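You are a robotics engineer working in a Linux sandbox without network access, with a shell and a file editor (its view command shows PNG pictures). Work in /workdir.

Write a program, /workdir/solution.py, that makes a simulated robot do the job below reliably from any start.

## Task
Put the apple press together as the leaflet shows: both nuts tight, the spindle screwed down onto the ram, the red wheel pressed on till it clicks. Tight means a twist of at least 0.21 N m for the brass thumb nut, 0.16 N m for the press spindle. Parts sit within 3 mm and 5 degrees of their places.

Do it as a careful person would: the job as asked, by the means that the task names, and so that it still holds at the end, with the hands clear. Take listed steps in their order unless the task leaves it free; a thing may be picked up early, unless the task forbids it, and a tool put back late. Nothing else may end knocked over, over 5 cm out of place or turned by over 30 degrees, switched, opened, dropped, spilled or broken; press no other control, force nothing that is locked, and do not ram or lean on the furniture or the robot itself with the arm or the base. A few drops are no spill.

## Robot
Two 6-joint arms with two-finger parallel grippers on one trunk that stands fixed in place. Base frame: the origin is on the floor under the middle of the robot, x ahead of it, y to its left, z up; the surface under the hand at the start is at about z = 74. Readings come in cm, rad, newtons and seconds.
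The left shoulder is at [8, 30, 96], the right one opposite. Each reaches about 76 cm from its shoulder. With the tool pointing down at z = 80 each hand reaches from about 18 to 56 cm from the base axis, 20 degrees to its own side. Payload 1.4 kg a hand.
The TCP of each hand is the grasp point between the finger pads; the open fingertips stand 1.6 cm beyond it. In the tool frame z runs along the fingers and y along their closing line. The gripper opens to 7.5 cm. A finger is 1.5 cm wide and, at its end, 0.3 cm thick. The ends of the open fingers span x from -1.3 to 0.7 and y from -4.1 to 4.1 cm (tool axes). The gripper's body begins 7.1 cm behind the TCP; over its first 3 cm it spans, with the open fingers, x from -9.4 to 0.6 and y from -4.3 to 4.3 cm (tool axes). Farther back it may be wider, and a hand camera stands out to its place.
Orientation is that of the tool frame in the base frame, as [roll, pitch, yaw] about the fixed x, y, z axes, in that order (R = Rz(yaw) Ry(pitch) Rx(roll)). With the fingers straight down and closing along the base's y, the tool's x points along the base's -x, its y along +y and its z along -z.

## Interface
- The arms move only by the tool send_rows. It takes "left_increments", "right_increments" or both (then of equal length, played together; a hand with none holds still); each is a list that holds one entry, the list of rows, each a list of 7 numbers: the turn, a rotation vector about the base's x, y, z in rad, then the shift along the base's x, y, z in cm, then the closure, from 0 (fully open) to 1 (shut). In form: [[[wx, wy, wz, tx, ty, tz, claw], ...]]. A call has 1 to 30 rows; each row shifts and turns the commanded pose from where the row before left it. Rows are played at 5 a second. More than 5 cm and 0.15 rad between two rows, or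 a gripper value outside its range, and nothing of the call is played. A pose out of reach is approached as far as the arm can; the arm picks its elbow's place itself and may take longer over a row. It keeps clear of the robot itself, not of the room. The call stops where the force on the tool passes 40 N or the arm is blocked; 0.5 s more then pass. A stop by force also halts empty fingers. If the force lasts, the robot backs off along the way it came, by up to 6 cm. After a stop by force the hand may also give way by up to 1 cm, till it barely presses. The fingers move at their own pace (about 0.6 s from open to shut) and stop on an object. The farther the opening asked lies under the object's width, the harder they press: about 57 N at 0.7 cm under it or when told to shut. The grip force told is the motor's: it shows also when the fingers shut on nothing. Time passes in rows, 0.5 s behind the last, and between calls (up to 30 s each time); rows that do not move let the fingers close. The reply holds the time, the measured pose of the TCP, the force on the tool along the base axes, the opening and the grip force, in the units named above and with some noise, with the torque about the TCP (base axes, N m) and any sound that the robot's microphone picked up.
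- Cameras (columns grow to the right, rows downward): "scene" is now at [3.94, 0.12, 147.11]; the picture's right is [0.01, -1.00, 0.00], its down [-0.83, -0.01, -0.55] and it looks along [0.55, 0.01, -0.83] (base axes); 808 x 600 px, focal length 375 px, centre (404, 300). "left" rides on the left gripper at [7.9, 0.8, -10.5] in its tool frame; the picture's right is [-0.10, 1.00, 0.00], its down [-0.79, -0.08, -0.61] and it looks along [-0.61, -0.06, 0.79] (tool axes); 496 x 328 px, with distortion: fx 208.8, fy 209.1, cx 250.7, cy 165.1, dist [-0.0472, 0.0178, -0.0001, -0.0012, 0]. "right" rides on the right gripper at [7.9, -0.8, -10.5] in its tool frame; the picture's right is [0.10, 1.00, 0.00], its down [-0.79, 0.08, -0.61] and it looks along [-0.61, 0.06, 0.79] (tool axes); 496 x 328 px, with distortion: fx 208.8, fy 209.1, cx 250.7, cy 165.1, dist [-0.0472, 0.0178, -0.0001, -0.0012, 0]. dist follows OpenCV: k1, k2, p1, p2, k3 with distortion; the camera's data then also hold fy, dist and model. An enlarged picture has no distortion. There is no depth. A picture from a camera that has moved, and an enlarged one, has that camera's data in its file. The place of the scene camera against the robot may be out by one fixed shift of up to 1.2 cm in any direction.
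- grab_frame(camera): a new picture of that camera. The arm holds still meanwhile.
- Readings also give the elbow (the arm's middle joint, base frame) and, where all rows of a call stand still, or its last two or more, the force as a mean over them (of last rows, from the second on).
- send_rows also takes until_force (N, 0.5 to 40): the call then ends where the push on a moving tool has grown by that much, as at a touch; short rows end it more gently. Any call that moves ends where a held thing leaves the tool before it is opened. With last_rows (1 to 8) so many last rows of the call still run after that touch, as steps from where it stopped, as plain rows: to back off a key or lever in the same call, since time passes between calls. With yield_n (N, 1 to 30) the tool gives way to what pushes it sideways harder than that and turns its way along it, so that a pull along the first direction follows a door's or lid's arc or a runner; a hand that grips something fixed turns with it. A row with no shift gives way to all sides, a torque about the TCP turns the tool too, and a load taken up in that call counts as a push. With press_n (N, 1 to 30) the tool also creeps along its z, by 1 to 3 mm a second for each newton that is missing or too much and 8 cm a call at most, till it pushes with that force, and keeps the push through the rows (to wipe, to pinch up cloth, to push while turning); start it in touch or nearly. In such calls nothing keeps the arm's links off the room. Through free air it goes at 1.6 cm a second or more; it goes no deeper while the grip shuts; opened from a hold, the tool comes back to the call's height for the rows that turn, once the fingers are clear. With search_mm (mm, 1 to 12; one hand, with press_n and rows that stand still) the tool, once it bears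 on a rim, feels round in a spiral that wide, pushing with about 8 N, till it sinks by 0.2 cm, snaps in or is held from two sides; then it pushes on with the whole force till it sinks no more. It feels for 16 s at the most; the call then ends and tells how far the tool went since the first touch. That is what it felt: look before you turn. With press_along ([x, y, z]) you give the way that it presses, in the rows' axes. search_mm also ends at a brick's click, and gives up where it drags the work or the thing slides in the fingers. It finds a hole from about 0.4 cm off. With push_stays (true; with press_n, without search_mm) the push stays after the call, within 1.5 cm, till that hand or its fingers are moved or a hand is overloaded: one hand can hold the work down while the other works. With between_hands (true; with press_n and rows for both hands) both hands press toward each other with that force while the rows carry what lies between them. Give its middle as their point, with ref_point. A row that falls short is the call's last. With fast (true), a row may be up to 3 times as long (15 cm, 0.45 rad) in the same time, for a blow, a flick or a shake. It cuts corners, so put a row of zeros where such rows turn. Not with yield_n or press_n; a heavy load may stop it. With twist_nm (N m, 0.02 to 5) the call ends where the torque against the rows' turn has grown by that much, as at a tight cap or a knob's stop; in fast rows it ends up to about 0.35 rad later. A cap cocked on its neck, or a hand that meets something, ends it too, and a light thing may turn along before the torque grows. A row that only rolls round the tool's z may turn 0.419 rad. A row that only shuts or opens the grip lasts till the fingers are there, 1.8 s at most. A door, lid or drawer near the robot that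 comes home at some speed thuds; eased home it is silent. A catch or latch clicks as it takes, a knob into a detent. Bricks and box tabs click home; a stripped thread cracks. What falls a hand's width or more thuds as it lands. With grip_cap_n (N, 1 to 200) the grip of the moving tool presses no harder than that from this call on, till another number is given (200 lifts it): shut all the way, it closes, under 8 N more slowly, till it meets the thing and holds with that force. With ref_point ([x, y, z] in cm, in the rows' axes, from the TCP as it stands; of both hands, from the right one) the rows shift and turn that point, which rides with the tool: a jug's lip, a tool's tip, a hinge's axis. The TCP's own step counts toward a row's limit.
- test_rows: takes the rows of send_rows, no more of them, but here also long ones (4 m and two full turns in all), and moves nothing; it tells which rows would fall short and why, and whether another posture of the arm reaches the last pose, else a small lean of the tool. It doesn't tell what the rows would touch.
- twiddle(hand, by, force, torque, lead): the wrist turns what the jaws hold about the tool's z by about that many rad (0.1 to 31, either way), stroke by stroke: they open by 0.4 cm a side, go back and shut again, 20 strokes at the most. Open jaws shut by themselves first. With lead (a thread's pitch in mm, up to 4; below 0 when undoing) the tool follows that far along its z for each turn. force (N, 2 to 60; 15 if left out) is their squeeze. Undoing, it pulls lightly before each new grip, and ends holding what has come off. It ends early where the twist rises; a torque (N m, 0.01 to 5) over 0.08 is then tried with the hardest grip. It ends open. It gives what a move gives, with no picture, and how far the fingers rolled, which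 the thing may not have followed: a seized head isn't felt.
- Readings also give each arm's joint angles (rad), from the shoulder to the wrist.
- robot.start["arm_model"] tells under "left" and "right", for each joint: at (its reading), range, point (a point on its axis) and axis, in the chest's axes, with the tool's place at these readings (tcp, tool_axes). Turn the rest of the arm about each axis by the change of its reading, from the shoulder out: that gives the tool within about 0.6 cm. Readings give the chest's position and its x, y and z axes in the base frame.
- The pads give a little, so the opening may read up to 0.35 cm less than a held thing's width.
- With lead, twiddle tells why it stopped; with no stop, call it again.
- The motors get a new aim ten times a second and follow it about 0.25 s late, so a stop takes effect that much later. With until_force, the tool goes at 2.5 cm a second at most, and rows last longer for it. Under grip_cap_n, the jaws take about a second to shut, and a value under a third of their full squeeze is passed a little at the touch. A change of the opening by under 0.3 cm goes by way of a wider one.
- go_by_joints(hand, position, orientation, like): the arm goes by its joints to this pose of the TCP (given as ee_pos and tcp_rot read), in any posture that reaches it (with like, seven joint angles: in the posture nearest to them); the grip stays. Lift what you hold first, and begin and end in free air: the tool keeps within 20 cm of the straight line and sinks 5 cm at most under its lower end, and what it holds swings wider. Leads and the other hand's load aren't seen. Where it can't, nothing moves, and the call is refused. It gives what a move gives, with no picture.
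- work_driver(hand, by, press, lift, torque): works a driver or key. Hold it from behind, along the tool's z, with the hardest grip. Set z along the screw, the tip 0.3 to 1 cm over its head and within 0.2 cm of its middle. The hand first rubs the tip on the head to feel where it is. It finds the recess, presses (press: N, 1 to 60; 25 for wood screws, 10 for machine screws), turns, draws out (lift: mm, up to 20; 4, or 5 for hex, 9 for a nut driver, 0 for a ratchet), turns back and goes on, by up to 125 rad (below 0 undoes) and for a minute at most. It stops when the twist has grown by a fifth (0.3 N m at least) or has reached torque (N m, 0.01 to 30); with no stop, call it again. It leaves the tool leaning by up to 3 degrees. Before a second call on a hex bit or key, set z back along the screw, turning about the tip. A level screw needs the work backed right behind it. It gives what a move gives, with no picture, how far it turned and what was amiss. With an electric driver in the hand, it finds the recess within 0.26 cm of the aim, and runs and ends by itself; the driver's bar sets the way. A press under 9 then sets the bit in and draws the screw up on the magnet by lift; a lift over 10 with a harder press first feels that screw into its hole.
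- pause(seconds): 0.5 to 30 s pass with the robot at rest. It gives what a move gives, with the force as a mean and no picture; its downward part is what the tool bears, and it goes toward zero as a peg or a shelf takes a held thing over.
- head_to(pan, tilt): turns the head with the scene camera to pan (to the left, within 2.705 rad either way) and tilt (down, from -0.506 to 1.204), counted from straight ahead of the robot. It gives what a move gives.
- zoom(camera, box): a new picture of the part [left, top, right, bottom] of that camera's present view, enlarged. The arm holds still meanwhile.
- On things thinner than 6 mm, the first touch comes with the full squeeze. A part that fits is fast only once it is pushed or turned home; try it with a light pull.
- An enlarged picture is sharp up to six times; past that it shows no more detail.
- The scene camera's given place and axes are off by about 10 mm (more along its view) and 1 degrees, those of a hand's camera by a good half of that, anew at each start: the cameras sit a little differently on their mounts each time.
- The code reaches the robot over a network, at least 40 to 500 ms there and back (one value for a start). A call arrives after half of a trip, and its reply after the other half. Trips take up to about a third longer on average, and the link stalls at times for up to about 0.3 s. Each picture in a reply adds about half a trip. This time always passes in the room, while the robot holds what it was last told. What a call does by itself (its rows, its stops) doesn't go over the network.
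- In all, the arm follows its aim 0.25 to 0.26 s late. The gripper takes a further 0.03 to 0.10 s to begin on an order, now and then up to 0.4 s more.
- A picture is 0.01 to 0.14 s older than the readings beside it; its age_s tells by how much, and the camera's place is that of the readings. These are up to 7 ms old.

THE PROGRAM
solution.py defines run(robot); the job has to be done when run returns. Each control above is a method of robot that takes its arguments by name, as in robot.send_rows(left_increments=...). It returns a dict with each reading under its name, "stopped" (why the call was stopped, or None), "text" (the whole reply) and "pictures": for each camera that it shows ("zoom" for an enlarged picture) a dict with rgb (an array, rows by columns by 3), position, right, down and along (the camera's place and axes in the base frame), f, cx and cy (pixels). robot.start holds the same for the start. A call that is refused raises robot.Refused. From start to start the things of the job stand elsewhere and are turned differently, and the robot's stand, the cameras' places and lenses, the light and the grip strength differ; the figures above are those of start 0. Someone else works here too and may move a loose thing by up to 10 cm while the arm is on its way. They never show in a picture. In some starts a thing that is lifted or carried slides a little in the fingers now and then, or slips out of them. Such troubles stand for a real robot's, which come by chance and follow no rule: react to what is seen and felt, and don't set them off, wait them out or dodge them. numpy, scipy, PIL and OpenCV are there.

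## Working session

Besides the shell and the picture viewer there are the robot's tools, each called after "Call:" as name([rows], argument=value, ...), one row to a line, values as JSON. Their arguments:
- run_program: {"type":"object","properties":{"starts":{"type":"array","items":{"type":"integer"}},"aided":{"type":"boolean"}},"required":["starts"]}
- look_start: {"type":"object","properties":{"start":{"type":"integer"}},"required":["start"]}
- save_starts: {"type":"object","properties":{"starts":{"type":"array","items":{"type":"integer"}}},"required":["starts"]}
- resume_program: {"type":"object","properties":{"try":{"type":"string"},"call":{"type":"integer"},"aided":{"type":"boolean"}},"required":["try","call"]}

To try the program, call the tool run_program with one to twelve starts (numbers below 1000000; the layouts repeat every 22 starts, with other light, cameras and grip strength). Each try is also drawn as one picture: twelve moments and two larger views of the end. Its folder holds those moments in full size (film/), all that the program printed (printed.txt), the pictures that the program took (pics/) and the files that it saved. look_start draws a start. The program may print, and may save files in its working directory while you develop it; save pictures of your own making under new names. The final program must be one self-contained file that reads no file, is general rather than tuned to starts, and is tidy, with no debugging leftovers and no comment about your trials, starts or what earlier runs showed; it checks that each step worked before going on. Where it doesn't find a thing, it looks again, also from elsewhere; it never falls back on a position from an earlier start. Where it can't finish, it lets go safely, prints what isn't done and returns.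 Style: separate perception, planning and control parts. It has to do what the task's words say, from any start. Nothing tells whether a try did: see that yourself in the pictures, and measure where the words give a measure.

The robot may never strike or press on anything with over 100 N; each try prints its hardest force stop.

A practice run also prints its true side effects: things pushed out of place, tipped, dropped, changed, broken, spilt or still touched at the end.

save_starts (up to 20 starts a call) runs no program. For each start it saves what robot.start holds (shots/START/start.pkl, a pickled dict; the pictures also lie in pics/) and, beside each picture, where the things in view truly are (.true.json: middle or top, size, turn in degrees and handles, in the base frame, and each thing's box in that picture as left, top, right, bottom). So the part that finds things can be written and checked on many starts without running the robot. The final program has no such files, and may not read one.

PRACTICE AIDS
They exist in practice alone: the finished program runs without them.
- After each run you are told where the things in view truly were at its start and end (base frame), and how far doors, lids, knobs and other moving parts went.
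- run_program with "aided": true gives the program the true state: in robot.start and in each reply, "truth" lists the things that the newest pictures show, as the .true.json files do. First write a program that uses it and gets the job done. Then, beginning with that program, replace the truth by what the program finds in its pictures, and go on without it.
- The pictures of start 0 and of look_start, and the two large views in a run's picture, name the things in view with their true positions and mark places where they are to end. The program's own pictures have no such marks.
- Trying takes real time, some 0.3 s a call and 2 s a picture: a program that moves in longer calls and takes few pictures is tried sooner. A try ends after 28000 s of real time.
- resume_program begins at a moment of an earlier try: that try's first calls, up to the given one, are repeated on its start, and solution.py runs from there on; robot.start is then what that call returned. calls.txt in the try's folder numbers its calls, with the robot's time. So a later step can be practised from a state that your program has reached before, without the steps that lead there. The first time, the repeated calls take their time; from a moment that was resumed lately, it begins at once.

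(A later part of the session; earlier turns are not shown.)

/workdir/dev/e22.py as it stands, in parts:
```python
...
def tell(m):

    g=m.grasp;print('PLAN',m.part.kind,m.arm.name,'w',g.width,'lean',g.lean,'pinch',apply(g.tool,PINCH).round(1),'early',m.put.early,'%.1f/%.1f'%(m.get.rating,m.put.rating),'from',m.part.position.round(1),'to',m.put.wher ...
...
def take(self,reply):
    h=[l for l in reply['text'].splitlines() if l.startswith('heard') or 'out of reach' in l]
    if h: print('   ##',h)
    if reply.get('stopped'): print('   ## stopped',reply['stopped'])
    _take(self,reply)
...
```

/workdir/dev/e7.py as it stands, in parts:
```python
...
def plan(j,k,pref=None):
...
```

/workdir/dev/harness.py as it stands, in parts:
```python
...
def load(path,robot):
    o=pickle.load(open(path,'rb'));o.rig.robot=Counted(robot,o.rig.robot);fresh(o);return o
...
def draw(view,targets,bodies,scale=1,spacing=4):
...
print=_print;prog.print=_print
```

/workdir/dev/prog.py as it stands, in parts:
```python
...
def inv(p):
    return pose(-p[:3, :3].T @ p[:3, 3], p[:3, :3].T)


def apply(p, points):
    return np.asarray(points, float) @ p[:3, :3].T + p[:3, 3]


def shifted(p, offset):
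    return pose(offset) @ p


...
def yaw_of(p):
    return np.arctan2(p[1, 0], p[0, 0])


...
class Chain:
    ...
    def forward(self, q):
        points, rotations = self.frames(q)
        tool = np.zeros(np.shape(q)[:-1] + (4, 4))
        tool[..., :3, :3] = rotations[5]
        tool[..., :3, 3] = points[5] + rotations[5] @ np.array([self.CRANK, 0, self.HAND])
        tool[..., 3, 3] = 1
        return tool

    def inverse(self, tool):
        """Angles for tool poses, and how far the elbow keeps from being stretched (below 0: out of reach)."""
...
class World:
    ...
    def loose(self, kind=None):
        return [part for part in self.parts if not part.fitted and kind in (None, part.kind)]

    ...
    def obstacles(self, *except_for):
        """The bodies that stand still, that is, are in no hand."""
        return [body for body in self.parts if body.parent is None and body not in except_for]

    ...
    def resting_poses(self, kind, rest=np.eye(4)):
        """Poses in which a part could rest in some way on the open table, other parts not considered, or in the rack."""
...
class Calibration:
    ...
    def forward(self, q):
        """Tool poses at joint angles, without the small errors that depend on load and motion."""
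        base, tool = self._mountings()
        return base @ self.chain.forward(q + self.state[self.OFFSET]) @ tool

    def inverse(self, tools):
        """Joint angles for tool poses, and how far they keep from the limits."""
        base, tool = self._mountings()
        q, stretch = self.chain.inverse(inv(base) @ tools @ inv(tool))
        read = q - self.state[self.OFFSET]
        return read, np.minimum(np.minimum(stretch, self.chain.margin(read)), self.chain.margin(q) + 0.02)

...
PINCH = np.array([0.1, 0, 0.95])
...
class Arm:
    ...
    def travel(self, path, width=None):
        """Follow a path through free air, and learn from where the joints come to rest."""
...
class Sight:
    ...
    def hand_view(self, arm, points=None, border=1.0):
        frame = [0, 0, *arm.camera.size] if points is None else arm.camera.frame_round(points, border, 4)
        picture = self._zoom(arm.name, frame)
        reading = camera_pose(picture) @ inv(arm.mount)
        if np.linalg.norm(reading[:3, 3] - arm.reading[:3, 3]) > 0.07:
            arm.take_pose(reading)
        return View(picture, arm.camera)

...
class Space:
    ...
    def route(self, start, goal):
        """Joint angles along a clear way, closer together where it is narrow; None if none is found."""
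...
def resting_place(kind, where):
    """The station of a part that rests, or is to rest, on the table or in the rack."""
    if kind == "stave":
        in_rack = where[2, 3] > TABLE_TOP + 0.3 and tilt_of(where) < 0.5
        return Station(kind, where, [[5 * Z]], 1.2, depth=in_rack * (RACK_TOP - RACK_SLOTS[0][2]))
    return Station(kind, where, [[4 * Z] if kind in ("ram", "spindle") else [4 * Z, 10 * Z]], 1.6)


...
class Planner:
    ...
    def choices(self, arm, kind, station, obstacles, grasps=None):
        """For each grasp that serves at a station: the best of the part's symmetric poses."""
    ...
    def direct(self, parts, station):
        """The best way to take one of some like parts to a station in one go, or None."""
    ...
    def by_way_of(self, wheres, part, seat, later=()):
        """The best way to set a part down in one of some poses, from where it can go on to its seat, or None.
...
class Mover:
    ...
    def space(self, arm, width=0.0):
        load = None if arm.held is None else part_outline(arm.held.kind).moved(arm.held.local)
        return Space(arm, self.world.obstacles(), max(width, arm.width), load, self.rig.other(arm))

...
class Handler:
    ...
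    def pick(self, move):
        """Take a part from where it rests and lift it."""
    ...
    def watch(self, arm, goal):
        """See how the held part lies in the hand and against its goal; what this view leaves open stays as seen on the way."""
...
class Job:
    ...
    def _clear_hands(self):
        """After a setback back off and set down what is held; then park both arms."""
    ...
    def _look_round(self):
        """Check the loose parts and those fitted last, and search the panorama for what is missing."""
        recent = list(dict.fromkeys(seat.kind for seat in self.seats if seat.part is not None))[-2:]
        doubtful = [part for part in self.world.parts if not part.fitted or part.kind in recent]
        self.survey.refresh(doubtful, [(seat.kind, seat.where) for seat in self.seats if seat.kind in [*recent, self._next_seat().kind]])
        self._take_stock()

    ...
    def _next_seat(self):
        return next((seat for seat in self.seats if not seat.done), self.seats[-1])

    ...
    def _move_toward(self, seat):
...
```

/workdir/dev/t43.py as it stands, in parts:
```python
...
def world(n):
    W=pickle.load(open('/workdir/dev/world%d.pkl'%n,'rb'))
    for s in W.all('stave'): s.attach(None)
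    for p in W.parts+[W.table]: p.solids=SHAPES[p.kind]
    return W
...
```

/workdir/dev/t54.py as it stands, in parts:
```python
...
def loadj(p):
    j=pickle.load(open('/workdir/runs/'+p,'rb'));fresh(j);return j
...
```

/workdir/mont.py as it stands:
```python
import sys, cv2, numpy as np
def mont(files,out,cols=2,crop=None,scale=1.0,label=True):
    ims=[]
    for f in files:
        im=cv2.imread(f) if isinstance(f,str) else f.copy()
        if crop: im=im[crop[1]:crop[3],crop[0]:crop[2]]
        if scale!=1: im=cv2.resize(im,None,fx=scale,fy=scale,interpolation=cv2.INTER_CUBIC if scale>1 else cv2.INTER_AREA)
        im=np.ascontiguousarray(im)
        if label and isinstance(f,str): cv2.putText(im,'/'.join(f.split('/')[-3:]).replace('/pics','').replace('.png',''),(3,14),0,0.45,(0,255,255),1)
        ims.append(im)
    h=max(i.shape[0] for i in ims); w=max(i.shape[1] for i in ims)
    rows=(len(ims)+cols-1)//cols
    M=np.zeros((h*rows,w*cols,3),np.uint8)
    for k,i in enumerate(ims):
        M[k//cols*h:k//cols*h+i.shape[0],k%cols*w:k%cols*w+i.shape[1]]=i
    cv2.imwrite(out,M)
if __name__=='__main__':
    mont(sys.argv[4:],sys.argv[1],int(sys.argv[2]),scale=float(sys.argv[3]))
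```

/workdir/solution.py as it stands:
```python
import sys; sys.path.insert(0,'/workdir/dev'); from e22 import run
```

```bash
cd /workdir/dev; cat t54.py | head -30; cat > t90.py <<'E'
from t54 import *
import sys
j=loadj(sys.argv[1])
seat=j._next_seat();parts=j.world.loose(seat.kind);P=j.planner
print(parts[0].position,yaw_of(parts[0].pose)/DEG, yaw_of(seat.where)/DEG)
for arm in j.rig.arms:
    puts=P.choices(arm,seat.kind,seat,j.world.obstacles(parts[0]))
    gets=P.choices(arm,seat.kind,resting_place(seat.kind,parts[0].pose),j.world.obstacles(parts[0]))
    for w in (3.6,2.96):
        print(arm.name,w,'put',sorted([(round(c.rating+g.merit,2),g.lean) for g,c in puts.items() if g.width==w])[::-1][:4],'get',sorted([(round(c.rating+g.merit,2),g.lean) for g,c in gets.items() if g.width==w])[::-1][:4])
m=P.direct(parts,seat);print(m.rating);tell(m)
m=P.by_way_of(j.world.resting_poses(seat.kind),parts[0],seat);print(m.rating);tell(m)
E
python3 t90.py 056_start24/s18.pkl; grep -h "PLAN beam" ../runs/04[7-9]*/log.txt ../runs/05*/log.txt
```

```text
from e22 import *
import json
from PIL import Image
def pic(run,k):
    d=json.load(open('/workdir/runs/%s/pics/%03d_zoom.json'%(run,k)));d=d.get('camera',d);d['rgb']=np.array(Image.open('/workdir/runs/%s/pics/%03d_zoom.png'%(run,k)).convert('RGB'));return d
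def loadj(p):
    j=pickle.load(open('/workdir/runs/'+p,'rb'));fresh(j);return j
if __name__=='__main__':
    j=loadj('046_start6/ready.pkl');print(pic('046_start6',49).keys())
    W=j.world
    for p in [W.one('spindle'),W.all('nut')[1]]: W.parts.remove(p)
    it=iter((3,4,5,7,8,9));j.sight._zoom=lambda n,f:pic('046_start6',next(it))
    v=j.sight.panorama();t=time.time()
    j.survey.search([j.survey.clues_in(v)]);print(time.time()-t)
    for k,arm in ((49,j.rig.left),(55,j.rig.right)):
        j.sight._zoom=lambda n,f:pic('046_start6',k)
        v=j.sight.hand_view(arm);j.survey.search([j.survey.clues_in(v)])
    for kind in ('nut','spindle'):
        p=W.all(kind)[-1];print(p.position)
        later=j._later(p);src=resting_place(kind,p.pose)
        print('ease now',j.planner.ease(kind,src,W.obstacles(p)),'later',j.planner.ease(kind,src,W.obstacles(p)+later),j.planner.shut_in(p,later))
        t=time.time();m=j._aside(p);print(time.time()-t);m and tell(m)
[ 48.43 -54.12  74.  ] 177.7001587705108 89.62728833762137
left 3.6 put [] get []
left 2.96 put [(np.float64(-1.06), -64), (np.float64(-1.15), -64), (np.float64(-1.31), -64), (np.float64(-2.17), -64)] get []
right 3.6 put [] get [(np.float64(-0.2), -10), (np.float64(-0.21), -15), (np.float64(-0.21), -20), (np.float64(-0.21), -25)]
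right 2.96 put [(np.float64(-1.0), -40), (np.float64(-1.0), -40), (np.float64(-1.0), -48), (np.float64(-1.0), -48)] get [(np.float64(-1.02), -16), (np.float64(-1.03), -16), (np.float64(-1.04), -16), (np.float64(-1.04), -24)]
-1.1211168151155866
PLAN beam right w 2.96 lean -40 pinch [0.  0.  3.3] early 0 -0.1/-0.0 from [ 48.4 -54.1  74. ] to [ 57.8 -15.1  91.5] seat
-2.1255960141837376
PLAN beam right w 3.6 lean -10 pinch [0.  0.  1.2] early 0.0 -0.2/-0.2 from [ 48.4 -54.1  74. ] to [ 56. -36.  74.] table
PLAN beam right w 2.96 lean -56 pinch [0.  0.  3.2] early 0 -0.2/-0.0 from [ 40.5 -30.7  74. ] to [58.2  5.4 91.5] seat
PLAN beam right w 3.6 lean -45 pinch [0.  0.  1.2] early 0 -0.4/-0.3 from [ 34.8 -32.6  74. ] to [52.1 -9.8 91.5] seat
PLAN beam right w 2.96 lean -48 pinch [0.  0.  3.2] early 0 -0.0/-0.1 from [ 43.  -27.9  74. ] to [60.  -3.8 91.5] seat
PLAN beam left w 3.6 lean -50 pinch [0.  0.  1.2] early 0 -0.2/-0.4 from [ 31. -26.  74.] to [52.3 -0.1 91.5] seat
PLAN beam left w 2.96 lean -48 pinch [0.  0.  3.2] early 0 -0.0/-0.0 from [ 31.8 -27.2  74. ] to [52.3  0.1 91.5] seat
PLAN beam left w 3.6 lean -50 pinch [-4.   0.   1.2] early 0 -0.2/-0.5 from [ 32.6 -26.9  74. ] to [52.3  0.1 91.5] seat
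PLAN beam left w 3.6 lean -50 pinch [-7.   0.   1.2] early 0 -0.2/-0.2 from [ 33.8 -34.   74. ] to [51.2  0.3 91.5] seat
PLAN beam right w 2.96 lean -48 pinch [0.  0.  3.2] early 0 -0.0/-0.1 from [ 43.  -27.9  74. ] to [60.  -3.7 91.5] seat
PLAN beam right w 2.96 lean -40 pinch [0.  0.  3.3] early 0 -0.1/-0.0 from [ 48.4 -54.1  74. ] to [ 57.8 -15.1  91.5] seat
PLAN beam right w 3.6 lean -45 pinch [0.  0.  1.2] early 0 -0.5/-0.3 from [ 35.8 -32.   74. ] to [53.4 -9.4 91.5] seat
PLAN beam right w 3.6 lean -35 pinch [0.  0.  1.2] early 0 -0.3/-0.1 from [ 31.6 -29.4  74. ] to [ 47.3 -10.2  91.5] seat
PLAN beam right w 2.96 lean -40 pinch [0.  0.  3.3] early 0 -0.1/-0.0 from [ 33.5 -33.9  74. ] to [51.7 -5.  91.5] seat
```

```bash
cd /workdir; cat src/75_sight.py src/77_survey.py; cat src/50_models.py
```

```text
# =============================================================================
# Perception: looking with the cameras
# =============================================================================

class Sight:
    """Takes pictures and fits the world model to them."""

    def __init__(self, rig, world):
        self.rig, self.world = rig, world
        self.head = None

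    def bodies(self):
        return [self.world.table] + self.world.parts + [body for arm in self.rig.arms for body in arm.bodies()]

    def unhidden(self, eye, points, *except_for):
        """Which of some points no standing body hides from an eye."""
        return cast(self.world.obstacles(*except_for), eye, unit(points - eye))[0] > np.linalg.norm(points - eye, axis=1)

    def _zoom(self, name, frame):
        return self.rig.robot.zoom(camera=name, box=[float(value) for value in frame])["pictures"]["zoom"]

    def aim_head(self, pan, tilt):
        """Turn the head; gives a first panorama from there."""
        self.rig.take(self.rig.robot.head_to(pan=pan, tilt=tilt))
        self.head = Camera("scene", self.rig.robot.start["pictures"]["scene"], np.eye(4))
        return self.panorama(first=True)

    def panorama(self, first=False):
        """The whole table, put together from six enlarged pictures of the head camera."""
        tile = self.head.size / 3
        tiles = [[self._zoom("scene", [*corner, *(corner + tile)]) for corner in tile * [(k, row) for k in range(3)]]
                 for row in (0.4, 1.4)]
        view = View(dict(tiles[0][0], rgb=np.vstack([np.hstack([t["rgb"] for t in row]) for row in tiles])), self.head)
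        if first:
            self.head.local = camera_pose(tiles[0][0])
            self.head.balance(view, grid((38, 80), (-50, 50), 1.5))
        return view

    def head_view(self, points, border=1.0):
        return View(self._zoom("scene", self.head.frame_round(points, border, 6)), self.head)

    def hand_view(self, arm, points=None, border=1.0):
        frame = [0, 0, *arm.camera.size] if points is None else arm.camera.frame_round(points, border, 4)
        picture = self._zoom(arm.name, frame)
        reading = camera_pose(picture) @ inv(arm.mount)
        if np.linalg.norm(reading[:3, 3] - arm.reading[:3, 3]) > 0.07:
            arm.take_pose(reading)
        return View(picture, arm.camera)

    def lies_otherwise(self, part, view):
        """Try each way in which a small round part can rest; if another fits clearly better, the part is set so."""
        bodies, middle = [body for body in self.bodies() if body is not part], part.bounds()[0]
        trials = [Part(part.kind, part.pose)] + [Part(part.kind, upright(*middle[:2], TABLE_TOP, yaw * DEG) @ rest)
                                                 for rest in rests_of(part.kind) for yaw in range(0, 360, 360 if is_level(rest) else 30)]
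        evidence = []
        for trial in trials:
            trial.cov = spread((1, 1, 12), (0.5, 0.5, 0.1))
            evidence.append(Fit([view], [trial], bodies + [trial], [trial], passes=2).evidence())
        best = trials[np.argmax(evidence)]
        print('   rests',part.kind,round(tilt_of(part.pose)/DEG),round(tilt_of(best.pose)/DEG),'%.0f %.0f'%(evidence[0],max(evidence)))
        if max(evidence) < max(evidence[0] + 8, 25) or best.pose[:3, 2] @ part.pose[:3, 2] > np.cos(15 * DEG):
            return False
        part.local, part.askew = best.pose, not is_level(best.pose)
        return True

    def fit_mount(self, arm):
        """Find where the camera truly sits on the hand, from the outlines of the fingers."""
        tips = [apply(finger.pose, [(0.7, 0, 1.5), (0.9, 0, -4)]) for finger in arm.fingers]
        view = self.hand_view(arm, np.vstack(tips), 1.5)
        fit = Fit([view], arm.fingers, self.bodies(), [arm.camera], passes=4)
        good = min(fit.support.values()) > 0.5
        if good:
            arm.camera.cov = fit.covariance(arm.camera) + spread(0.15, 0.03)
        else:
            fit.undo()
        return good

    def fix(self, arm, views, landmarks, loose=(), before=None, ends=(), needed=0.5):
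        """Fit the hand's pose and the loose things to the views; keeps the result only if the pictures bear it out."""
        fit = Fit(views, [*landmarks, *loose, *ends], self.bodies(), [arm.hand, *loose])
        in_view = [body for body in landmarks if fit.expected[body] > 60 or not loose]
        fit.good = all(fit.support[body] > needed and fit.seen[body] > 12 for body in loose) and fit.bears_out(ends, needed) \
            and (not in_view or any(fit.support[body] > needed and fit.seen[body] > 30 for body in in_view))
        if not fit.good:
            fit.undo()
            return fit
        if before:
            fit.recall(*before)
        for body in loose:
            body.cov = fit.covariance(body) + spread(0.1, 0.02)
        arm.calibration.learn(arm.read, arm.slack, arm.pose, fit.covariance(arm.hand))
        arm.estimate()
        return fit


# =============================================================================
# Perception: the survey of the table
# =============================================================================

KIT = ("beam", "ram", "wheel", "black hoop", "flanged hoop", "nut", "nut", "spindle") + ("stave",) * 12


class Survey:
    """Finds the things on the table and keeps the world model up to date."""

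    def __init__(self, sight):
        self.sight, self.world = sight, sight.world

    def missing(self):
        kinds = list(KIT)
        for part in self.world.parts:
            if part.kind in kinds:
                kinds.remove(part.kind)
        return kinds

    # -- the first look -------------------------------------------------------

    def first(self, view):
        """Find all that a panorama shows; this also fixes the head camera against the table."""
        self.world.parts = []
        clues = Clues(view)
        press = self._find_fixture(clues, "press", grid((30, 75), (-35, 35), 1.0), spread((0.02, 0.02, 4), (1.5, 1.5, 0.01)))
        self._find_fixture(clues, "leaflet", grid((press.position[0] + 8, 100), (-40, 40), 0.7), spread((0, 1.5, 3), (0.8, 0.8, 0.1)))
        self._find_fixture(clues, "rack", grid((18, 75), (-60, 60), 0.8), spread((0.02, 0.02, 4), (1, 1, 0.01)))
        for kind in ("beam", "ram", "block", "wheel", "black hoop", "flanged hoop", "nut", "nut", "spindle"):
            self._add(find(kind, clues, self.sight.bodies(), self.world.places()), clues)
        self._refit_all(view)
        for stave in self.world.all("stave"):
            stave.attach(None)
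        points = grid((14, 84), (-75, 75), 1.0)
        self.world.floor = points[clues.on_table(points)]

    def _find_fixture(self, clues, kind, places, cov):
        guesses = likely_poses(clues, kind, np.eye(4), places, 1)
        if not guesses:
            raise Setback(f"the {kind} is not to be seen")
        part, head = Part(kind, guesses[0][1], cov=cov), self.sight.head
        staves = [Part("stave", part.pose @ pose(slot)) for slot in RACK_SLOTS if kind == "rack"]
        for stave in staves:
            stave.attach(part)
        self.world.parts += [part] + staves
        targets, free = [part] + staves, [part]
        if kind == "press":
            head.cov, free = spread((1, 1, 0), (0, 0, 1.5)), [part, head]
        elif kind == "rack":
            press = self.world.one("press")
            press.cov, targets, free = resting_spread(press, 0.5, 0.3), targets + [press], [part, head, press]
        fit = Fit([clues.view], targets, self.sight.bodies(), free, passes=4)
        if head in free:
            head.cov = fit.covariance(head)
        if fit.support[part] < 0.5 and kind != "leaflet":
            raise Setback(f"the {kind} is not clearly seen")
        clues.explain([part] + staves)
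        return part

    def _refit_all(self, view):
        head, bodies = self.sight.head, self.sight.bodies()
        targets = [part for part in self.world.parts if part.kind != "leaflet"]
        free = [part for part in targets if part.parent is None]
        for last in (False, True):
            for part in free:
                part.cov = resting_spread(part, 1, 2)
            head.cov = spread((1, 1, 0), (0, 0, 1.5))
            fit = Fit([view], targets, bodies, [head] + free, passes=2, seek=False)
            weak = [part for part in free if fit.support[part] < 0.9]
            if last or not weak:
                break
            for part in weak:
                part.cov = resting_spread(part, 0.5, 4)
                Fit([view], [target for target in targets if part in target.lineage()], bodies, [part], passes=2)

    # -- keeping up to date ---------------------------------------------------

    def _still_there(self, part, view):
        """Fit a part anew; False if the view shows that it has gone. A part that is mostly hidden is left as it was."""
        if part.kind == "stave" and not part.askew and tilt_of(part.pose) < 0.1:
            part.cov = spread(1.2, (0.05, 0.05, 0.02))
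        else:
            part.cov = spread((0.3, 0.3, 1), (0.1, 0.1, 0.02)) if part.fitted else resting_spread(part, 0.3, 2)
        ends = part.ends() if part.fitted else []
        fit = Fit([view], [part, *ends], self.sight.bodies(), [part], passes=2)
        in_view = self._in_view(part, view)
        (fit.support[part]<.8 or in_view<.5 or not fit.bears_out(ends, 0.85)) and print('  there?',part.kind,part.position.round(1),['%.2f/%d'%(fit.support[b],fit.expected[b]) for b in [part,*ends]],'vis %.2f'%in_view)
        telling = fit.expected[part] > 18 and in_view > 0.3
        if not telling or fit.support[part] < 0.7 or part.kind == "stave":
            fit.undo()
        return fit.bears_out(ends, 0.7) and (not telling or fit.support[part] > (0.4 if part.fitted else 0.55))

    def undisturbed(self):
        """A glance at the loose things on the table: whether those that the arms leave in view have stayed put."""
        eye = self.sight.head.position
        loose = [part for part in self.world.loose() if part.kind != "stave"
                 and not any(arm.near_sight_line(eye, corners_of(part)) for arm in self.sight.rig.arms)]
        view = self.sight.head_view(np.vstack([corners_of(part) for part in loose])) if loose else None
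        return all(self._still_there(part, view) for part in loose)

    def refresh(self, doubtful, likely):
        """With the arms out of view: drop the doubtful parts that have gone, and look for all that is missing."""
        view = self.sight.panorama()
        for part in [part for part in doubtful if not self._still_there(part, view)]:
            self.world.parts.remove(part)
        if self.missing():
            self.search(view, likely)

    def search(self, view, likely=()):
        """Look for the missing parts: in some likely places (kind and pose) and in the rack, then all over the table."""
        clues = Clues(view)
        clues.explain([body for body in self.sight.bodies() if body is not self.world.table])
        for kind in self.missing():
            wheres = self.world.vacant(kind, [where for its_kind, where in likely if its_kind == kind])
            part = self._find_at(kind, view, wheres + (self.world.free_slots() if kind == "stave" else []))
            part = part or self._find_anywhere(kind, clues)
            if part is not None and part.tumbles:
                self.sight.lies_otherwise(part, self.sight.head_view(corners_of(part)))
            print('  search',kind,part and (part.position.round(1),round(tilt_of(part.pose)/DEG),part.merit,part.askew))
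            self._add(part, clues)

    def _find_at(self, kind, view, wheres):
        """A part that stands in one of some places, perhaps too high or leaning."""
        found = []
        for where, rise in itertools.product(wheres, (0, 1, 2) if kind == "stave" else (0,)):
            part = Part(kind, shifted(where, rise * Z), cov=spread((2.5, 2.5, 3), (0.15, 0.15, 0.7)))
            telling = [part, *part.ends()]
            fit = Fit([view], telling, self.sight.bodies() + [part], [part], passes=2)
            part.merit = 0.5 + np.mean([fit.support[body] for body in telling])
            part.found_near(where)
            if fit.bears_out(telling, 0.7) and fit.seen[part] > 18:
                found.append(part)
        return max(found, key=lambda part: part.merit, default=None)

    def _find_anywhere(self, kind, clues):
        """A part that stands upright or, if that fits clearly better and lies in full view, a fallen one."""
        part = find(kind, clues, self.sight.bodies(), self.world.places())
        if part is None or part.merit < 1.4:
            fallen = find(kind, clues, self.sight.bodies(), self.world.places(), FALLEN[kind])
            if fallen and fallen.merit > max(1.3, part.merit + 0.15 if part else 0) and self._in_view(fallen, clues.view) > 0.7:
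                return fallen
        return part

    def _in_view(self, part, view):
        """The share of a part that no other standing body hides."""
        return np.mean(self.sight.unhidden(view.camera.position, apply(part.pose, part_outline(part.kind).points), part))

    def _add(self, part, clues):
        if part is not None:
            self.world.parts.append(part)
            clues.explain([part])

    def hidden_spots(self):
        """Points just above the table that the head camera cannot see."""
        points = self.world.floor[::3] + 0.8 * Z
        points = points[clearance(self.world.obstacles(), points[:, None], 1.0) > 0]
        return points[~self.sight.unhidden(self.sight.head.position, points)]


# =============================================================================
# Shapes of the parts (origin: middle of the underside) and of the grippers
# =============================================================================

TABLE_TOP = 74.0
RING_TOP, POCKET_FLOOR, POCKET_RADIUS = 6.0, 4.0, 5.6
POST_Y, POST_TOP, STUD_TOP = 10.8, 17.5, 21.7
STAVE_LENGTH, HOOP_HEIGHT, BEAM_HEIGHT, BUSH_TOP = 10.0, 1.6, 2.6, 3.2
RAM_HEIGHT, NUT_HEIGHT, HEX_BOTTOM, HEX_TOP, PIN_TOP = 9.8, 1.7, 7.3, 8.95, 10.3
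RACK_TOP, FOOT_TOP = 2.8, 0.63
LEAFLET_LEAN = pose((0, 0, 0.2), rot(Y * 31 * DEG))
LEAFLET_REDS = [(16.3, 4.6), (15.3, 5), (14.3, 4.6), (-12.6, 5.7), (-12.6, 4.2), (-11.9, 5), (-13.3, 5), (-8.9, 6.4), (-8.9, 3.4),
                (-16.3, 6.4), (-16.3, 3.4), (2.6, 8), (0.3, 2.5), (4.8, 3.9), (13.2, 20), (17.9, 21.6), (15.3, 20.5)]
RACK_SLOTS = [(x, y, 0.6) for x in (-5.2, 0, 5.2) for y in (-6.3, -2.1, 2.1, 6.3)]


def press_frame():
    """Tray, spout, feet and posts of the base."""
    solids = [Tube(RED, 8.58, 3.0, 5.2, 8.1), Tube(RED, 8.2, 3.0, 3.6), box(RED, (-11.6, -8.1), (-1.08, 1.08), (3.3, 4.68))]
    for side in (-1, 1):
        at = pose((0, side * POST_Y, 0))
        solids += [Tube(STEEL, 0.79, 3.73, POST_TOP - 0.04, at=at), Tube(STEEL, 0.38, POST_TOP - 0.04, STUD_TOP - 0.04, at=at),
                   box(RED, (-1.85, 1.85), (side * 8.1, side * 12.54), (0, 3.73)),
                   box(RED, (-6.89, 6.89), (side * 9.29, side * 12.54), (0, FOOT_TOP))]
    return solids


def press_ring():
    """The ring of twelve pockets round the steel plate."""
    top, slope, slot = RING_TOP - 0.05, np.tan(15 * DEG), 1.235
    solids = [prism(STEEL, circle(5.08 / np.cos(15 * DEG), 12, 15 * DEG), top - 0.05, top),
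              prism(RED, circle(5.07 / np.cos(15 * DEG), 12, 15 * DEG), 3.5, top - 0.05)]
    wall = [(r, side * slope * r) for r in (6.14, 6.76) for side in (-1, 1)]
    wedge = [(slot / slope, slot), (6.16, slot), rot(Z * 30 * DEG) @ (6.16, -slot, 0)]
    for number in range(12):
        solids += [prism(RED, outline, 3.5, top, upright(0, 0, 0, number * 30 * DEG)) for outline in (wall, wedge)]
    return solids


def hoop_solids(material, lip=None):
    top = HOOP_HEIGHT - 0.07
    solids = [Tube(material, 6.61, 0, top, 6.35)]
    solids += [box(material, (side * 6.56, side * 9.0), (-0.48, 0.48), (0, top)) for side in (-1, 1)]
    return solids + ([Tube(material, 6.59, top - 0.1, top - 0.001, lip)] if lip else [])


def beam_solids():
    top = BEAM_HEIGHT - 0.05
    holes = [Tube(BLACK, 0.47, top, top + 0.005, at=pose((side * POST_Y, 0, 0))) for side in (-1, 1)]
    return [box(WOOD, (-12.8, 12.8), (-1.8, 1.8), (0, top)), Tube(BRASS, 1.48, top, BUSH_TOP - 0.08, 0.775)] + holes


SHAPES = {
    "table": [box(TABLE, (15, 110), (-85, 85), (-4, 0))],
    "press": press_frame() + press_ring(),
    "leaflet": [box(ROOM, (0, 0.3), (-21, 21), (0, 30), LEAFLET_LEAN)],
    "rack": [box(WOOD, (-7.17, 7.17), (-9.24, 9.24), (0, RACK_TOP))],
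    "block": [box(WOOD, (-2.2, 2.2), (-2.2, 2.2), (0, 3.3)), Tube(BLACK, 0.65, 3.3, 3.305)],
    "stave": [box(WOOD, (-0.495, 0.495), (-1.18, 1.18), (0.01, STAVE_LENGTH - 0.02), bevel=0.12)],
    "black hoop": hoop_solids(BLACK),
    "flanged hoop": hoop_solids(STEEL, 5.2),
    "ram": [Tube(WOOD, 4.89, 0, 1.4), Tube(WOOD, 1.48, 1.4, 9.2), Tube(BRASS, 1.16, 9.2, RAM_HEIGHT - 0.08)],
    "beam": beam_solids(),
    "nut": [Tube(BRASS, 1.545, 0.57, NUT_HEIGHT - 0.08), Tube(BRASS, 1.47, 0.5, NUT_HEIGHT, 0.47), Tube(BRASS, 0.885, 0.04, 0.5)],
    "spindle": [Tube(STEEL, 0.54, 0, 3.4), Tube(STEEL, 0.68, 3.4, HEX_BOTTOM),
                prism(STEEL, circle(1.38 / np.cos(30 * DEG), 6), HEX_BOTTOM, HEX_TOP - 0.04),
                Tube(STEEL, 0.55, HEX_TOP - 0.04, PIN_TOP - 0.06)],
    "wheel": [Tube(RED, 3.98, 0, 0.79), Tube(RED, 1.59, 0.79, 2.36)],
}
STAVE_TOP = [box(WOOD, (-0.495, 0.495), (-1.18, 1.18), (STAVE_LENGTH - 0.06, STAVE_LENGTH - 0.02), bevel=0.12)]
BULK = {"press": press_frame() + [Tube(RED, 6.95, 0, RING_TOP)],
        "leaflet": [Hull(ROOM, [(x, y, z) for y in (-21.5, 21.5) for x, z in ((-0.7, 0), (15, 26.8), (17, 26.8), (17, 0))])]}
# The least turn about its upright axis after which a thing looks the same; 0 for a round one.
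PERIODS = {"press": 360 * DEG, "leaflet": 360 * DEG, "rack": 180 * DEG, "block": 90 * DEG, "stave": 180 * DEG,
           "black hoop": 180 * DEG, "flanged hoop": 180 * DEG, "beam": 180 * DEG, "spindle": 60 * DEG, "ram": 0, "nut": 0, "wheel": 0}
WEIGHTS = {"stave": 0.17, "black hoop": 1.8, "flanged hoop": 2.1, "ram": 1.3, "beam": 2.0, "nut": 0.9, "spindle": 1.5, "wheel": 1.5}


def lying(kind, turn):
    """How a thing rests on a table after a turn (rotation vector in degrees), with its middle over the origin."""
    where = pose(rotation=rot(np.multiply(turn, DEG)))
    points = apply(where, np.vstack([solid.edges(1e3 * Z, 0.2)[0] for solid in SHAPES[kind]]))
    return shifted(where, -np.append((points.min(0) + points.max(0))[:2] / 2, points[:, 2].min()))


FALLEN = {kind: [lying(kind, turn) for turn in turns] for kind, turns in {
    "stave": [(0, 90, 0), (90, 0, 0)], "black hoop": [], "flanged hoop": [(180, 0, 0)], "ram": [(0, 113.5, 0)],
    "beam": [(90, 0, 0)], "nut": [(0, 40, 0), (0, 90, 0), (180, 0, 0)], "spindle": [(0, 81.8, 0)], "wheel": [(180, 0, 0)]}.items()}


def rests_of(kind):
    """All the ways in which a thing can rest on a table, upright first."""
    return [np.eye(4), *FALLEN[kind]]


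# Cross-sections of a finger: z, inner y, outer y, front x inside and outside, back x.
FINGER = np.array([(1.5, 0.0, 0.288, 0.7, 0.74, -0.49), (-1.0, 0.057, 0.75, 0.91, 0.65, -2.68),
                   (-5.47, 0.38, 2.547, 0.894, 0.69, -6.85), (-6.32, 0.514, 2.35, 0.62, 0.75, -8.7)])
ROLL_AXIS = -4.4
CAMERA_BOX = np.array([9.05, 0.9, -11.95])


def finger_solids(sign):
    sections = [[(front, sign * inner, z), (edge, sign * outer, z), (back, sign * inner, z), (back + 0.03, sign * outer * 0.97, z)]
                for z, inner, outer, front, edge, back in FINGER]
    return [Hull(ROBOT, a + b) for a, b in zip(sections, sections[1:])]


def carriage_solids(sign, in_front):
    slide = (-1.75, 0.62) if in_front else (-9.4, -7.0)
    return [box(ROBOT, (-8.7, 0.62), (sign * 0.5, sign * 2.35), (-7.5, -6.32)),
            box(ROBOT, slide, (-sign * 3.48, sign * 0.5), (-7.5, -6.32))]


def palm_solids(side):
    return [box(ROBOT, (-9.3, 0.3), (-4.15, 4.15), (-9.0, -7.4)), Tube(ROBOT, 2.85, -19, -9, at=pose((ROLL_AXIS, 0, 0))),
            box(ROBOT, (-9.45, -6.9), (-1.45, 1.45), (-12, -9)),
            Tube(ROBOT, 1.6, -1.6, 1.6, at=pose(CAMERA_BOX * (1, side, 1))),
            rod(np.array([-1, 0.2 * side, -12]), CAMERA_BOX * (1, side, 1), 0.7)]


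# The robot's own plate, shoulder columns and mast, with the margin that it keeps from them.
TRUNK = Body("trunk", [box(ROBOT, (-20, 17), (-46, 46), (79, 87.5)), Tube(ROBOT, 5, 87, 140),
                       *[Tube(ROBOT, 7, 87, 102, at=pose((5.5, side * 30, 0))) for side in (-1, 1)]])


class Outline:
    """Spheres that stand for a moving thing in clearance checks."""

    def __init__(self, spheres):
        spheres = np.array(spheres, float).reshape(-1, 4)
        self.points, self.radii = spheres[:, :3], spheres[:, 3]

    def __add__(self, other):
        return Outline(np.column_stack([np.vstack([self.points, other.points]), np.append(self.radii, other.radii)]))

    def moved(self, where):
        return Outline(np.column_stack([apply(where, self.points), self.radii]))

    def grown(self, margin):
        return Outline(np.column_stack([self.points, self.radii + margin]))


def string_of(a, b, radius, spacing):
    """Spheres in a row from a to b."""
    count = int(np.ceil(np.linalg.norm(np.subtract(b, a)) / spacing)) + 1
    return [(*point, radius) for point in np.linspace(a, b, count)]


@functools.lru_cache(maxsize=None)
def gripper_outline(side, width):
    """The gripper at an opening. The parts far from the fingertips carry a wider margin."""
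    spheres = []
    for z in (1.38, 0.9, 0.4, -0.1, -0.6, -1.2, -1.9, -2.7, -3.6, -4.5, -5.4, -6.8):
        inner, outer, front, _, back = (np.interp(-z, -FINGER[:, 0], FINGER[:, k]) for k in range(1, 6))
        radius = (outer - inner) / 2
        for sign in (-1, 1):
            y = sign * (width / 2 + inner + radius)
            spheres += string_of((front - 0.7 * radius, y, z), (back + 0.7 * radius, y, z),
                                 radius + 0.04 * max(-z - 1, 0), max(1.3 * radius, 0.45))
    slide = max(4.15, width / 2 + 2.3) - 1.0
    for x in (-8.5, -6.4, -4.4, -2.4, -0.3):
        spheres += string_of((x, -3.2, -8.0), (x, 3.2, -8.0), 1.5, 1.7)
    for x in (-8.5, -0.3):
        spheres += string_of((x, -slide, -7.2), (x, slide, -7.2), 1.3, 1.3)
    camera = CAMERA_BOX * (1, side, 1)
    spheres += string_of((ROLL_AXIS, 0, -11), (ROLL_AXIS, 0, -17), 3.6, 2.1) + [(-8.2, 0, -10.6, 2.6), (*camera, 2.2)]
    return Outline(spheres + string_of((-1, 0.2 * side, -12), camera, 1.1, 1.3))


@functools.lru_cache(maxsize=None)
def part_outline(kind):
    eye = np.array([0, 0, 1e3])
    points = np.vstack([solid.edges(eye, 0.9)[0] for solid in SHAPES[kind]])
    if kind in ("ram", "spindle"):
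        points = np.vstack([points, [sphere[:3] for sphere in string_of((0, 0, 0), (0, 0, 9), 0, 1)]])
    return Outline(np.column_stack([points, np.zeros(len(points))]))
```

```bash
cd /workdir; cat > dev/t91.py <<'E'
import glob,re,numpy as np,collections
tot=collections.Counter()
for f in sorted(glob.glob('runs/0[3-5]*/log.txt')):
    held=None;out=[]
    for l in open(f):
        if l.startswith('PLAN'): plan=l.split();kind=plan[1];held=None;w=plan[plan.index('w')+1] if 'w' in plan else '?'
        elif l.startswith('   closed'): held=kind;n=0;tot[kind]+=1
        elif 'INSPECT' in l or l.startswith('   lowered') or l.startswith('   after dip'): held=None
        elif held and l.startswith(' fix'):
            m=re.findall(r'\[([^\]]*)\]',l)
            if len(m)>=4:
                t=np.array(m[2].split(),float);s=np.array(m[3].split(),float);n+=1
                if np.linalg.norm(s)>0.45 or np.linalg.norm(t)>4: out.append('%s w%s #%d t%s s%s'%(held,w,n,t,s))
        elif held and ('slipp' in l or 'left the tool' in l) and l.startswith('!!'): out.append('%s w%s OUT %s'%(held,w,l[11:75]));held=None
    if out: print(f[5:17],*out,sep='\n    ')
print(tot)
E
python3 dev/t91.py | cut -c1-150
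```

```text
047_start1/l
    stave w1.0 #1 t[-0.1  2.2 -0.2] s[ 0.12 -0.05 -0.61]
047_start13/
    stave w1.0 #2 t[-0.2  1.4 -0.2] s[ 0.46 -0.07 -0.6 ]
047_start8/l
    stave w1.0 #1 t[ 0.  -3.  -0.1] s[ 0.06 -0.02  0.84]
    stave w1.0 #2 t[ 0.1 -4.1 -0. ] s[0.12 0.01 1.03]
048_start0/l
    stave w1.0 #1 t[-0.5  2.1  0. ] s[ 0.54  0.   -0.13]
048_start13/
    beam w2.96 OUT ('the left arm was stopped: stopped in row 3 (left hand): the he
048_start8/l
    stave w2.4 #1 t[0.1 2.  0.3] s[-0.11  0.04 -0.46]
    ram w2.96 OUT ('the ram slipped out of the fingers',) ['co', '_carry_out', 'pi
    nut w3.08 OUT ('the nut slipped out of the fingers',) ['co', '_carry_out', 'pi
    nut w3.08 OUT ('the nut slipped out of the fingers',) ['place', 'carry', 'watc
056_start24/
    beam w2.96 OUT ('the right arm was stopped: stopped in row 22 (right hand): the
056_start25/
    stave w2.4 #1 t[ 0.  -3.   0.2] s[0.31 0.01 0.83]
    nut w3.08 #1 t[ 0.2  0.2 -0.1] s[-0.32 -0.03  0.32]
    spindle w3.18 #4 t[ 0.   0.4 -0.1] s[ 0.34 -0.02  0.37]
Counter({'stave': 164, 'nut': 38, 'ram': 23, 'black': 17, 'spindle': 16, 'flanged': 16, 'beam': 12, 'wheel': 7})
```

```bash
cd /workdir; cat dev/e32.py; grep -n "def load" -A22 dev/e6.py; grep -n "class Counted" -A25 dev/e*.py | head -50; sed -n '630,660p' runs/056_start24/calls.txt | cut -c1-200
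```

```text
from e22 import *
class Stop(BaseException): pass
def run(robot):
    j=load('/workdir/runs/050_start3/s01.pkl',robot)
    _t=Rig.take
    def take(self,reply):
        _t(self,reply);a=self.right
        if self.robot.n in(39,40,42): print('CALL',self.robot.n,reply['text'],list(reply))
        if self.robot.n==41:
            print('links',[p.round(1) for p in a.calibration.links(a.q)[0]],a.pose.round(2))
            print(robot.test_rows(right_increments=[[[0,0,0,0,0,-1,.5]]*4])['text'])
        if self.robot.n>41: raise Stop
    Rig.take=take
    try: j._attempt(j._step)
    except Stop: pass
630 983.6 s send_rows
631 984.4 s send_rows
632 985.4 s send_rows
633 987.0 s send_rows
634 987.1 s zoom
635 987.2 s zoom
636 994.6 s send_rows
637 994.7 s zoom
638 994.8 s zoom
639 994.9 s zoom
640 995.1 s zoom
641 995.2 s zoom
642 995.4 s zoom
643 999.8 s send_rows
644 1000.6 s go_by_joints
645 1000.7 s zoom
646 1000.9 s zoom
647 1002.3 s send_rows
648 1002.4 s zoom
649 1002.5 s zoom
650 1004.6 s send_rows
651 1007.4 s send_rows
652 1010.2 s send_rows
653 1013.0 s send_rows
654 1015.8 s send_rows
655 1017.4 s send_rows
656 1019.2 s send_rows
657 1024.9 s send_rows
658 1025.7 s go_by_joints
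659 1026.5 s go_by_joints
660 1027.3 s go_by_joints
```

```bash
cd /workdir; grep -n "^def load\|^def fresh" -A14 dev/*.py | grep -v "^dev/prog" | head -60; cat dev/e6.py | head -70; ls runs/056_start24 runs/056_start24/film | head -60
```

```text
dev/harness.py:17:def load(path,robot):
dev/harness.py-18-    o=pickle.load(open(path,'rb'));o.rig.robot=Counted(robot,o.rig.robot);fresh(o);return o
dev/harness.py:19:def fresh(o):
dev/harness.py-20-    for p in o.world.parts+[o.world.table]: p.solids=SHAPES[p.kind]
dev/harness.py-21-    for a in o.rig.arms:
dev/harness.py-22-        a.hand.solids=palm_solids(a.side)
dev/harness.py-23-        for sign,f,c in zip((-1,1),a.fingers,a.carriages): f.solids=finger_solids(sign);c.solids=carriage_solids(sign,sign==a.side)
dev/harness.py-24-def draw(view,targets,bodies,scale=1,spacing=4):
dev/harness.py-25-    im=(255*np.clip(view.image[...,::-1],0,1)**.7).astype('uint8')
dev/harness.py-26-    im=cv2.resize(im,None,fx=scale,fy=scale,interpolation=cv2.INTER_CUBIC)
dev/harness.py-27-    if not targets: return im
dev/harness.py-28-    e=Edges(view,targets,bodies,spacing)
dev/harness.py-29-    if len(e.pixels)==0: return im
dev/harness.py-30-    o,w=e.search(view,4,2); ok=((np.abs(o)<1.5)&(w>.12)).any(1)
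dev/harness.py-31-    for p,k in zip(e.pixels,ok):
dev/harness.py-32-        q=(p+.5)*scale-.5
dev/harness.py-33-        cv2.circle(im,(int(round(q[0]*16)),int(round(q[1]*16))),8,(0,255,0) if k else (255,0,255),-1,cv2.LINE_AA,4)
--
dev/t54.py:6:def loadj(p):
dev/t54.py-7-    j=pickle.load(open('/workdir/runs/'+p,'rb'));fresh(j);return j
dev/t54.py-8-if __name__=='__main__':
dev/t54.py-9-    j=loadj('046_start6/ready.pkl');print(pic('046_start6',49).keys())
dev/t54.py-10-    W=j.world
dev/t54.py-11-    for p in [W.one('spindle'),W.all('nut')[1]]: W.parts.remove(p)
dev/t54.py-12-    it=iter((3,4,5,7,8,9));j.sight._zoom=lambda n,f:pic('046_start6',next(it))
dev/t54.py-13-    v=j.sight.panorama();t=time.time()
dev/t54.py-14-    j.survey.search([j.survey.clues_in(v)]);print(time.time()-t)
dev/t54.py-15-    for k,arm in ((49,j.rig.left),(55,j.rig.right)):
dev/t54.py-16-        j.sight._zoom=lambda n,f:pic('046_start6',k)
dev/t54.py-17-        v=j.sight.hand_view(arm);j.survey.search([j.survey.clues_in(v)])
dev/t54.py-18-    for kind in ('nut','spindle'):
dev/t54.py-19-        p=W.all(kind)[-1];print(p.position)
dev/t54.py-20-        later=j._later(p);src=resting_place(kind,p.pose)
--
dev/t82.py:4:def loadv(run,k):
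dev/t82.py-5-    j,v=pickle.load(open('/workdir/runs/%s/lo_%s.pkl'%(run,k),'rb'));fresh(j);return j,v
dev/t82.py-6-if __name__=='__main__':
dev/t82.py-7-  for run in ('055_start6','055_start28','055_start50'):
dev/t82.py-8-    JS=[loadv(run,k) for k in ['pan',*range(8)]];C=[j.survey.clues_in(v) for j,v in JS]
dev/t82.py-9-    for n in (1,2,4,5):
dev/t82.py-10-      j,v=JS[n];print(run,'view',n-1)
dev/t82.py-11-      for kind in('nut','spindle'):
dev/t82.py-12-        for rest in rests_of(kind):
dev/t82.py-13-          for clues in ([C[n]],C[:n+1]):
dev/t82.py-14-            g=likely_poses(clues,kind,rest,j.world.places(),1)
dev/t82.py-15-            for s,w in g:
dev/t82.py-16-                p=Part(kind,w);p.cov=resting_spread(p,0.5,12);f=Fit([v],[p],j.sight.bodies()+[p],[p],passes=2);P,M=marks_of(kind)
dev/t82.py-17-                if f.support[p]>.5 or rest[2,2]>.99: print('   ',kind,round(tilt_of(rest)/DEG),len(clues),'%.2f'%s,p.position.round(1),'sup %.2f/%d ev %.0f'%(f.support[p],f.seen[p],f.evidence()),np.array([c.gain(apply(p.pose,P),M).mean() for c in C[:n+1]]))
from harness import *
class J: pass
DUMP=[False]
def _gs(v):
    d=dict(v.__dict__);d['image']=cv2.imencode('.png',np.clip(v.image*255/v.camera.gain+.5,0,255).astype('uint8'))[1];d['gain']=v.camera.gain.copy();return d
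def _ss(v,d):
    v.__dict__.update(d)
    if 'gain' in d: v.image=(cv2.imdecode(d['image'],1)*d['gain']/255).astype(np.float32)
View.__getstate__=_gs;View.__setstate__=_ss
_fix=Sight.fix
def fix(self,arm,views,landmarks,loose=(),**k):
    if DUMP[0]: pickle.dump((self,arm,views,landmarks,loose),open('fx_%03d.pkl'%NP[0],'wb'))
    T=arm.pose;old=[b.local for b in loose];t=time.time()
    f=_fix(self,arm,views,landmarks,loose,**k)
    print(' fix',NP[0],arm.name[0],'ok' if f.good else 'BAD',' '.join('%s %.2f/%d'%(b.name,f.support[b],f.seen[b]) for b in list(landmarks)[:1]+list(loose)),'| hand',sstep(T,arm.pose),'|',*[sstep(o,b.local) for o,b in zip(old,loose)],'%.1fs'%(time.time()-t))
    for v in views: snap(v,list(landmarks)+list(loose),self.bodies(),'' if f.good else 'BAD')
    return f
Sight.fix=fix
def setup(robot):
    j=J();j.rig=Rig(Counted(robot));j.world=World();j.sight=Sight(j.rig,j.world);j.survey=Survey(j.sight);j.mover=Mover(j.sight);j.planner=Planner(j.rig,j.world)
    j.mover.clear_the_view();j.survey.first();print('missing',j.survey.missing());j.survey.clues=None
    for arm in j.rig.arms[::-1]:
        j.mover.calibrate(arm);print(arm.name,'gain',arm.camera.gain,sstep(arm.mount,arm.camera.local),'off',arm.calibration.state[:6]/DEG,'bias',arm.bias/DEG)
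    return j
def run(robot):
    j=setup(robot);save(j,'setup')
runs/056_start24:
calls.txt
end.pkl
film
film.png
log.txt
ov_000.jpg
ov_001.jpg
ov_002.jpg
ov_003.jpg
ov_004.jpg
ov_005.jpg
ov_006.jpg
ov_007.jpg
ov_008.jpg
ov_009.jpg
ov_010.jpg
ov_011.jpg
ov_012.jpg
ov_013.jpg
ov_014.jpg
ov_015.jpg
ov_016.jpg
ov_017.jpg
ov_018.jpg
ov_019.jpg
ov_020.jpg
ov_021.jpg
ov_022.jpg
ov_023.jpg
ov_024.jpg
ov_025.jpg
ov_026.jpg
ov_027.jpg
ov_028.jpg
ov_029.jpg
ov_030.jpg
ov_031.jpg
ov_032.jpg
ov_033.jpg
ov_034.jpg
ov_035.jpg
ov_036.jpg
ov_037.jpg
ov_038.jpg
ov_039.jpg
ov_040.jpg
ov_041.jpg
ov_042.jpg
ov_043.jpg
ov_044.jpg
ov_045.jpg
ov_046.jpg
ov_047.jpg
ov_048.jpg
ov_049.jpg
ov_050.jpg
ov_051.jpg
ov_052.jpg
ov_053.jpg
```

```bash
cd /workdir; sed -n 1,17p dev/harness.py; sed -n 34,70p dev/harness.py; cat > dev/e33.py <<'E'
from e22 import *
def run(robot):
    j=load('/workdir/runs/056_start24/s18.pkl',robot)
    j._clear_hands();j._look_round()
    m=j._move_toward(j._next_seat());tell(m);a=m.arm;H=j.handler
    H.pick(m)
    def see(tag):
        p=a.held;print(tag,'w',a.width,'F',a.force,'t',j.rig.robot.t)
        H.watch(a,p.pose);print('   pinch in beam',apply(inv(p.local),PINCH).round(2))
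        v=j.sight.hand_view(a,[apply(a.pose,PINCH)],2.5);cv2.imwrite('grip_%s.png'%tag,draw(v,[],[],1))
    see('lift')
    j.rig.take(j.rig.robot.pause(seconds=15));see('pause')
    path=j.mover.space(a).route(a.q,a.calibration.inverse(shifted(m.put.where,m.put.way[-1])@inv(a.held.local))[0])
    print(len(path));[print(apply(a.calibration.forward(q),PINCH).round(1)) for q in path]
    for k in range(0,len(path),7):
        s=a.travel(path[k:k+7]);print(s)
        if s: break
        see('leg%d'%k)
E
echo "import sys; sys.path.insert(0,'/workdir/dev'); from e33 import run" > solution.py
```

```text
import sys,pickle,os,time,importlib
sys.path.insert(0,'/workdir/dev');sys.path.insert(0,'/workdir')
import prog
from prog import *
from mont import mont
np.set_printoptions(precision=2,suppress=True,linewidth=170)
class Counted:
    def __init__(s,robot,n=0): s.r=robot;s.n=n;s.start=robot.start;s.Refused=robot.Refused;s.t=0
    def __getattr__(s,k):
        if k.startswith('__') or k in('r','n'): raise AttributeError(k)
        f=getattr(s.r,k)
        def g(**kw):
            s.n+=1;r=f(**kw);s.t=r.get('time_s',s.t);return r
        return g
    def __reduce__(s): return (int,(s.n,))
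def save(obj,name): pickle.dump(obj,open(name+'.pkl','wb'));print('checkpoint',name,'call',obj.rig.robot.n)
def load(path,robot):
    return im
NP=[0]
def snap(view,targets,bodies,tag=''):
    im=draw(view,targets,bodies,1,7);cv2.putText(im,'%d %s'%(NP[0],tag),(3,14),0,.45,(0,255,255),1);cv2.imwrite('ov_%03d.jpg'%NP[0],im);NP[0]+=1
def tool(p,az,tilt,roll=0): return pose(p,rot(Z*az*DEG)@rot(Y*(np.pi-tilt*DEG))@rot(Z*roll*DEG))
def truth_world():
    cl,D,_,locs=pickle.load(open('/workdir/dev/cam1.pkl','rb'))
    w=World();kinds=['stave']*12+['black hoop','flanged hoop','ram','beam','rack','press','nut','nut','wheel','block','spindle']
    w.parts=[Part(k,l,cov=spread(1,.15)) for k,l in zip(kinds,locs)]
    w.screens=[Body('leaflet',[box(ROOM,(18,40),(-20,20),(0,27))],w.one('press').pose)]
    return w,cl
def sstep(a,b):
    s=step_between(a,b);return 'turn %s shift %s'%((s[:3]/DEG).round(1),s[3:].round(2))

import builtins
_log=[None]
def _print(*a,**k):
    if os.getcwd().startswith('/workdir/runs'):
        with open('log.txt','a') as f: builtins.print(*a,file=f)
    else: builtins.print(*a,**k)
print=_print;prog.print=_print
```

Call:
resume_program(try="056_start24", call=635)

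```text
start 24: the program ran to its end; ended at 1043 s after 37 calls; force stops 0; side effects: none; picture: runs/057_start24/film.png
truly, at the start (base frame, cm): oak stave middle [39.3, 18.3, 79.6], turned -90.0 degrees; oak stave middle [39.3, 14.1, 79.6], turned -90.0 degrees; oak stave middle [39.3, 9.9, 79.6], turned -90.0 degrees; oak stave middle [39.3, 5.7, 79.6], turned -90.0 degrees; oak stave middle [44.5, 18.3, 79.6], turned -90.0 degrees; oak stave middle [44.5, 14.1, 79.6], turned -90.0 degrees; oak stave middle [44.5, 9.9, 79.6], turned -90.0 degrees; oak stave middle [44.5, 5.7, 79.6], turned -90.0 degrees; oak stave middle [49.7, 18.3, 79.6], turned -90.0 degrees; oak stave middle [49.7, 14.1, 79.6], turned -90.0 degrees; oak stave middle [49.7, 9.9, 79.6], turned -90.0 degrees; oak stave middle [49.7, 5.7, 79.6], turned -90.0 degrees; black hoop middle [64.1, 26.5, 74.8], turned 79.0 degrees; flanged hoop middle [62.9, -40.4, 74.8], turned -93.0 degrees; pressing ram middle [47.4, -34.7, 78.9], turned -91.0 degrees; cross beam middle [47.9, -54.0, 75.6], turned -2.0 degrees
truly, at the end (base frame, cm): oak stave middle [57.0, -20.6, 83.0], turned 180.0 degrees; oak stave middle [59.8, -19.8, 83.0], turned -150.0 degrees; oak stave middle [61.9, -17.8, 83.0], turned -120.0 degrees; oak stave middle [62.6, -15.0, 83.0], turned -90.0 degrees; oak stave middle [51.5, -15.0, 83.0], turned -90.0 degrees; oak stave middle [52.2, -12.2, 83.0], turned -119.0 degrees; oak stave middle [54.3, -19.8, 83.0], turned 149.0 degrees; oak stave middle [59.8, -10.2, 83.0], turned -30.0 degrees; oak stave middle [52.2, -17.8, 83.0], turned -60.0 degrees; oak stave middle [54.2, -10.2, 83.0], turned -151.0 degrees; oak stave middle [57.0, -9.4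, 83.0], turned -178.0 degrees; oak stave middle [61.9, -12.2, 83.0], turned -61.0 degrees; black hoop middle [57.1, -14.9, 80.8], turned 180.0 degrees; flanged hoop middle [57.3, -14.9, 87.5], turned -180.0 degrees; pressing ram middle [57.2, -14.9, 84.9], turned -52.0 degrees; cross beam middle [75.6, -8.0, 79.0], turned 88.0 degrees
```

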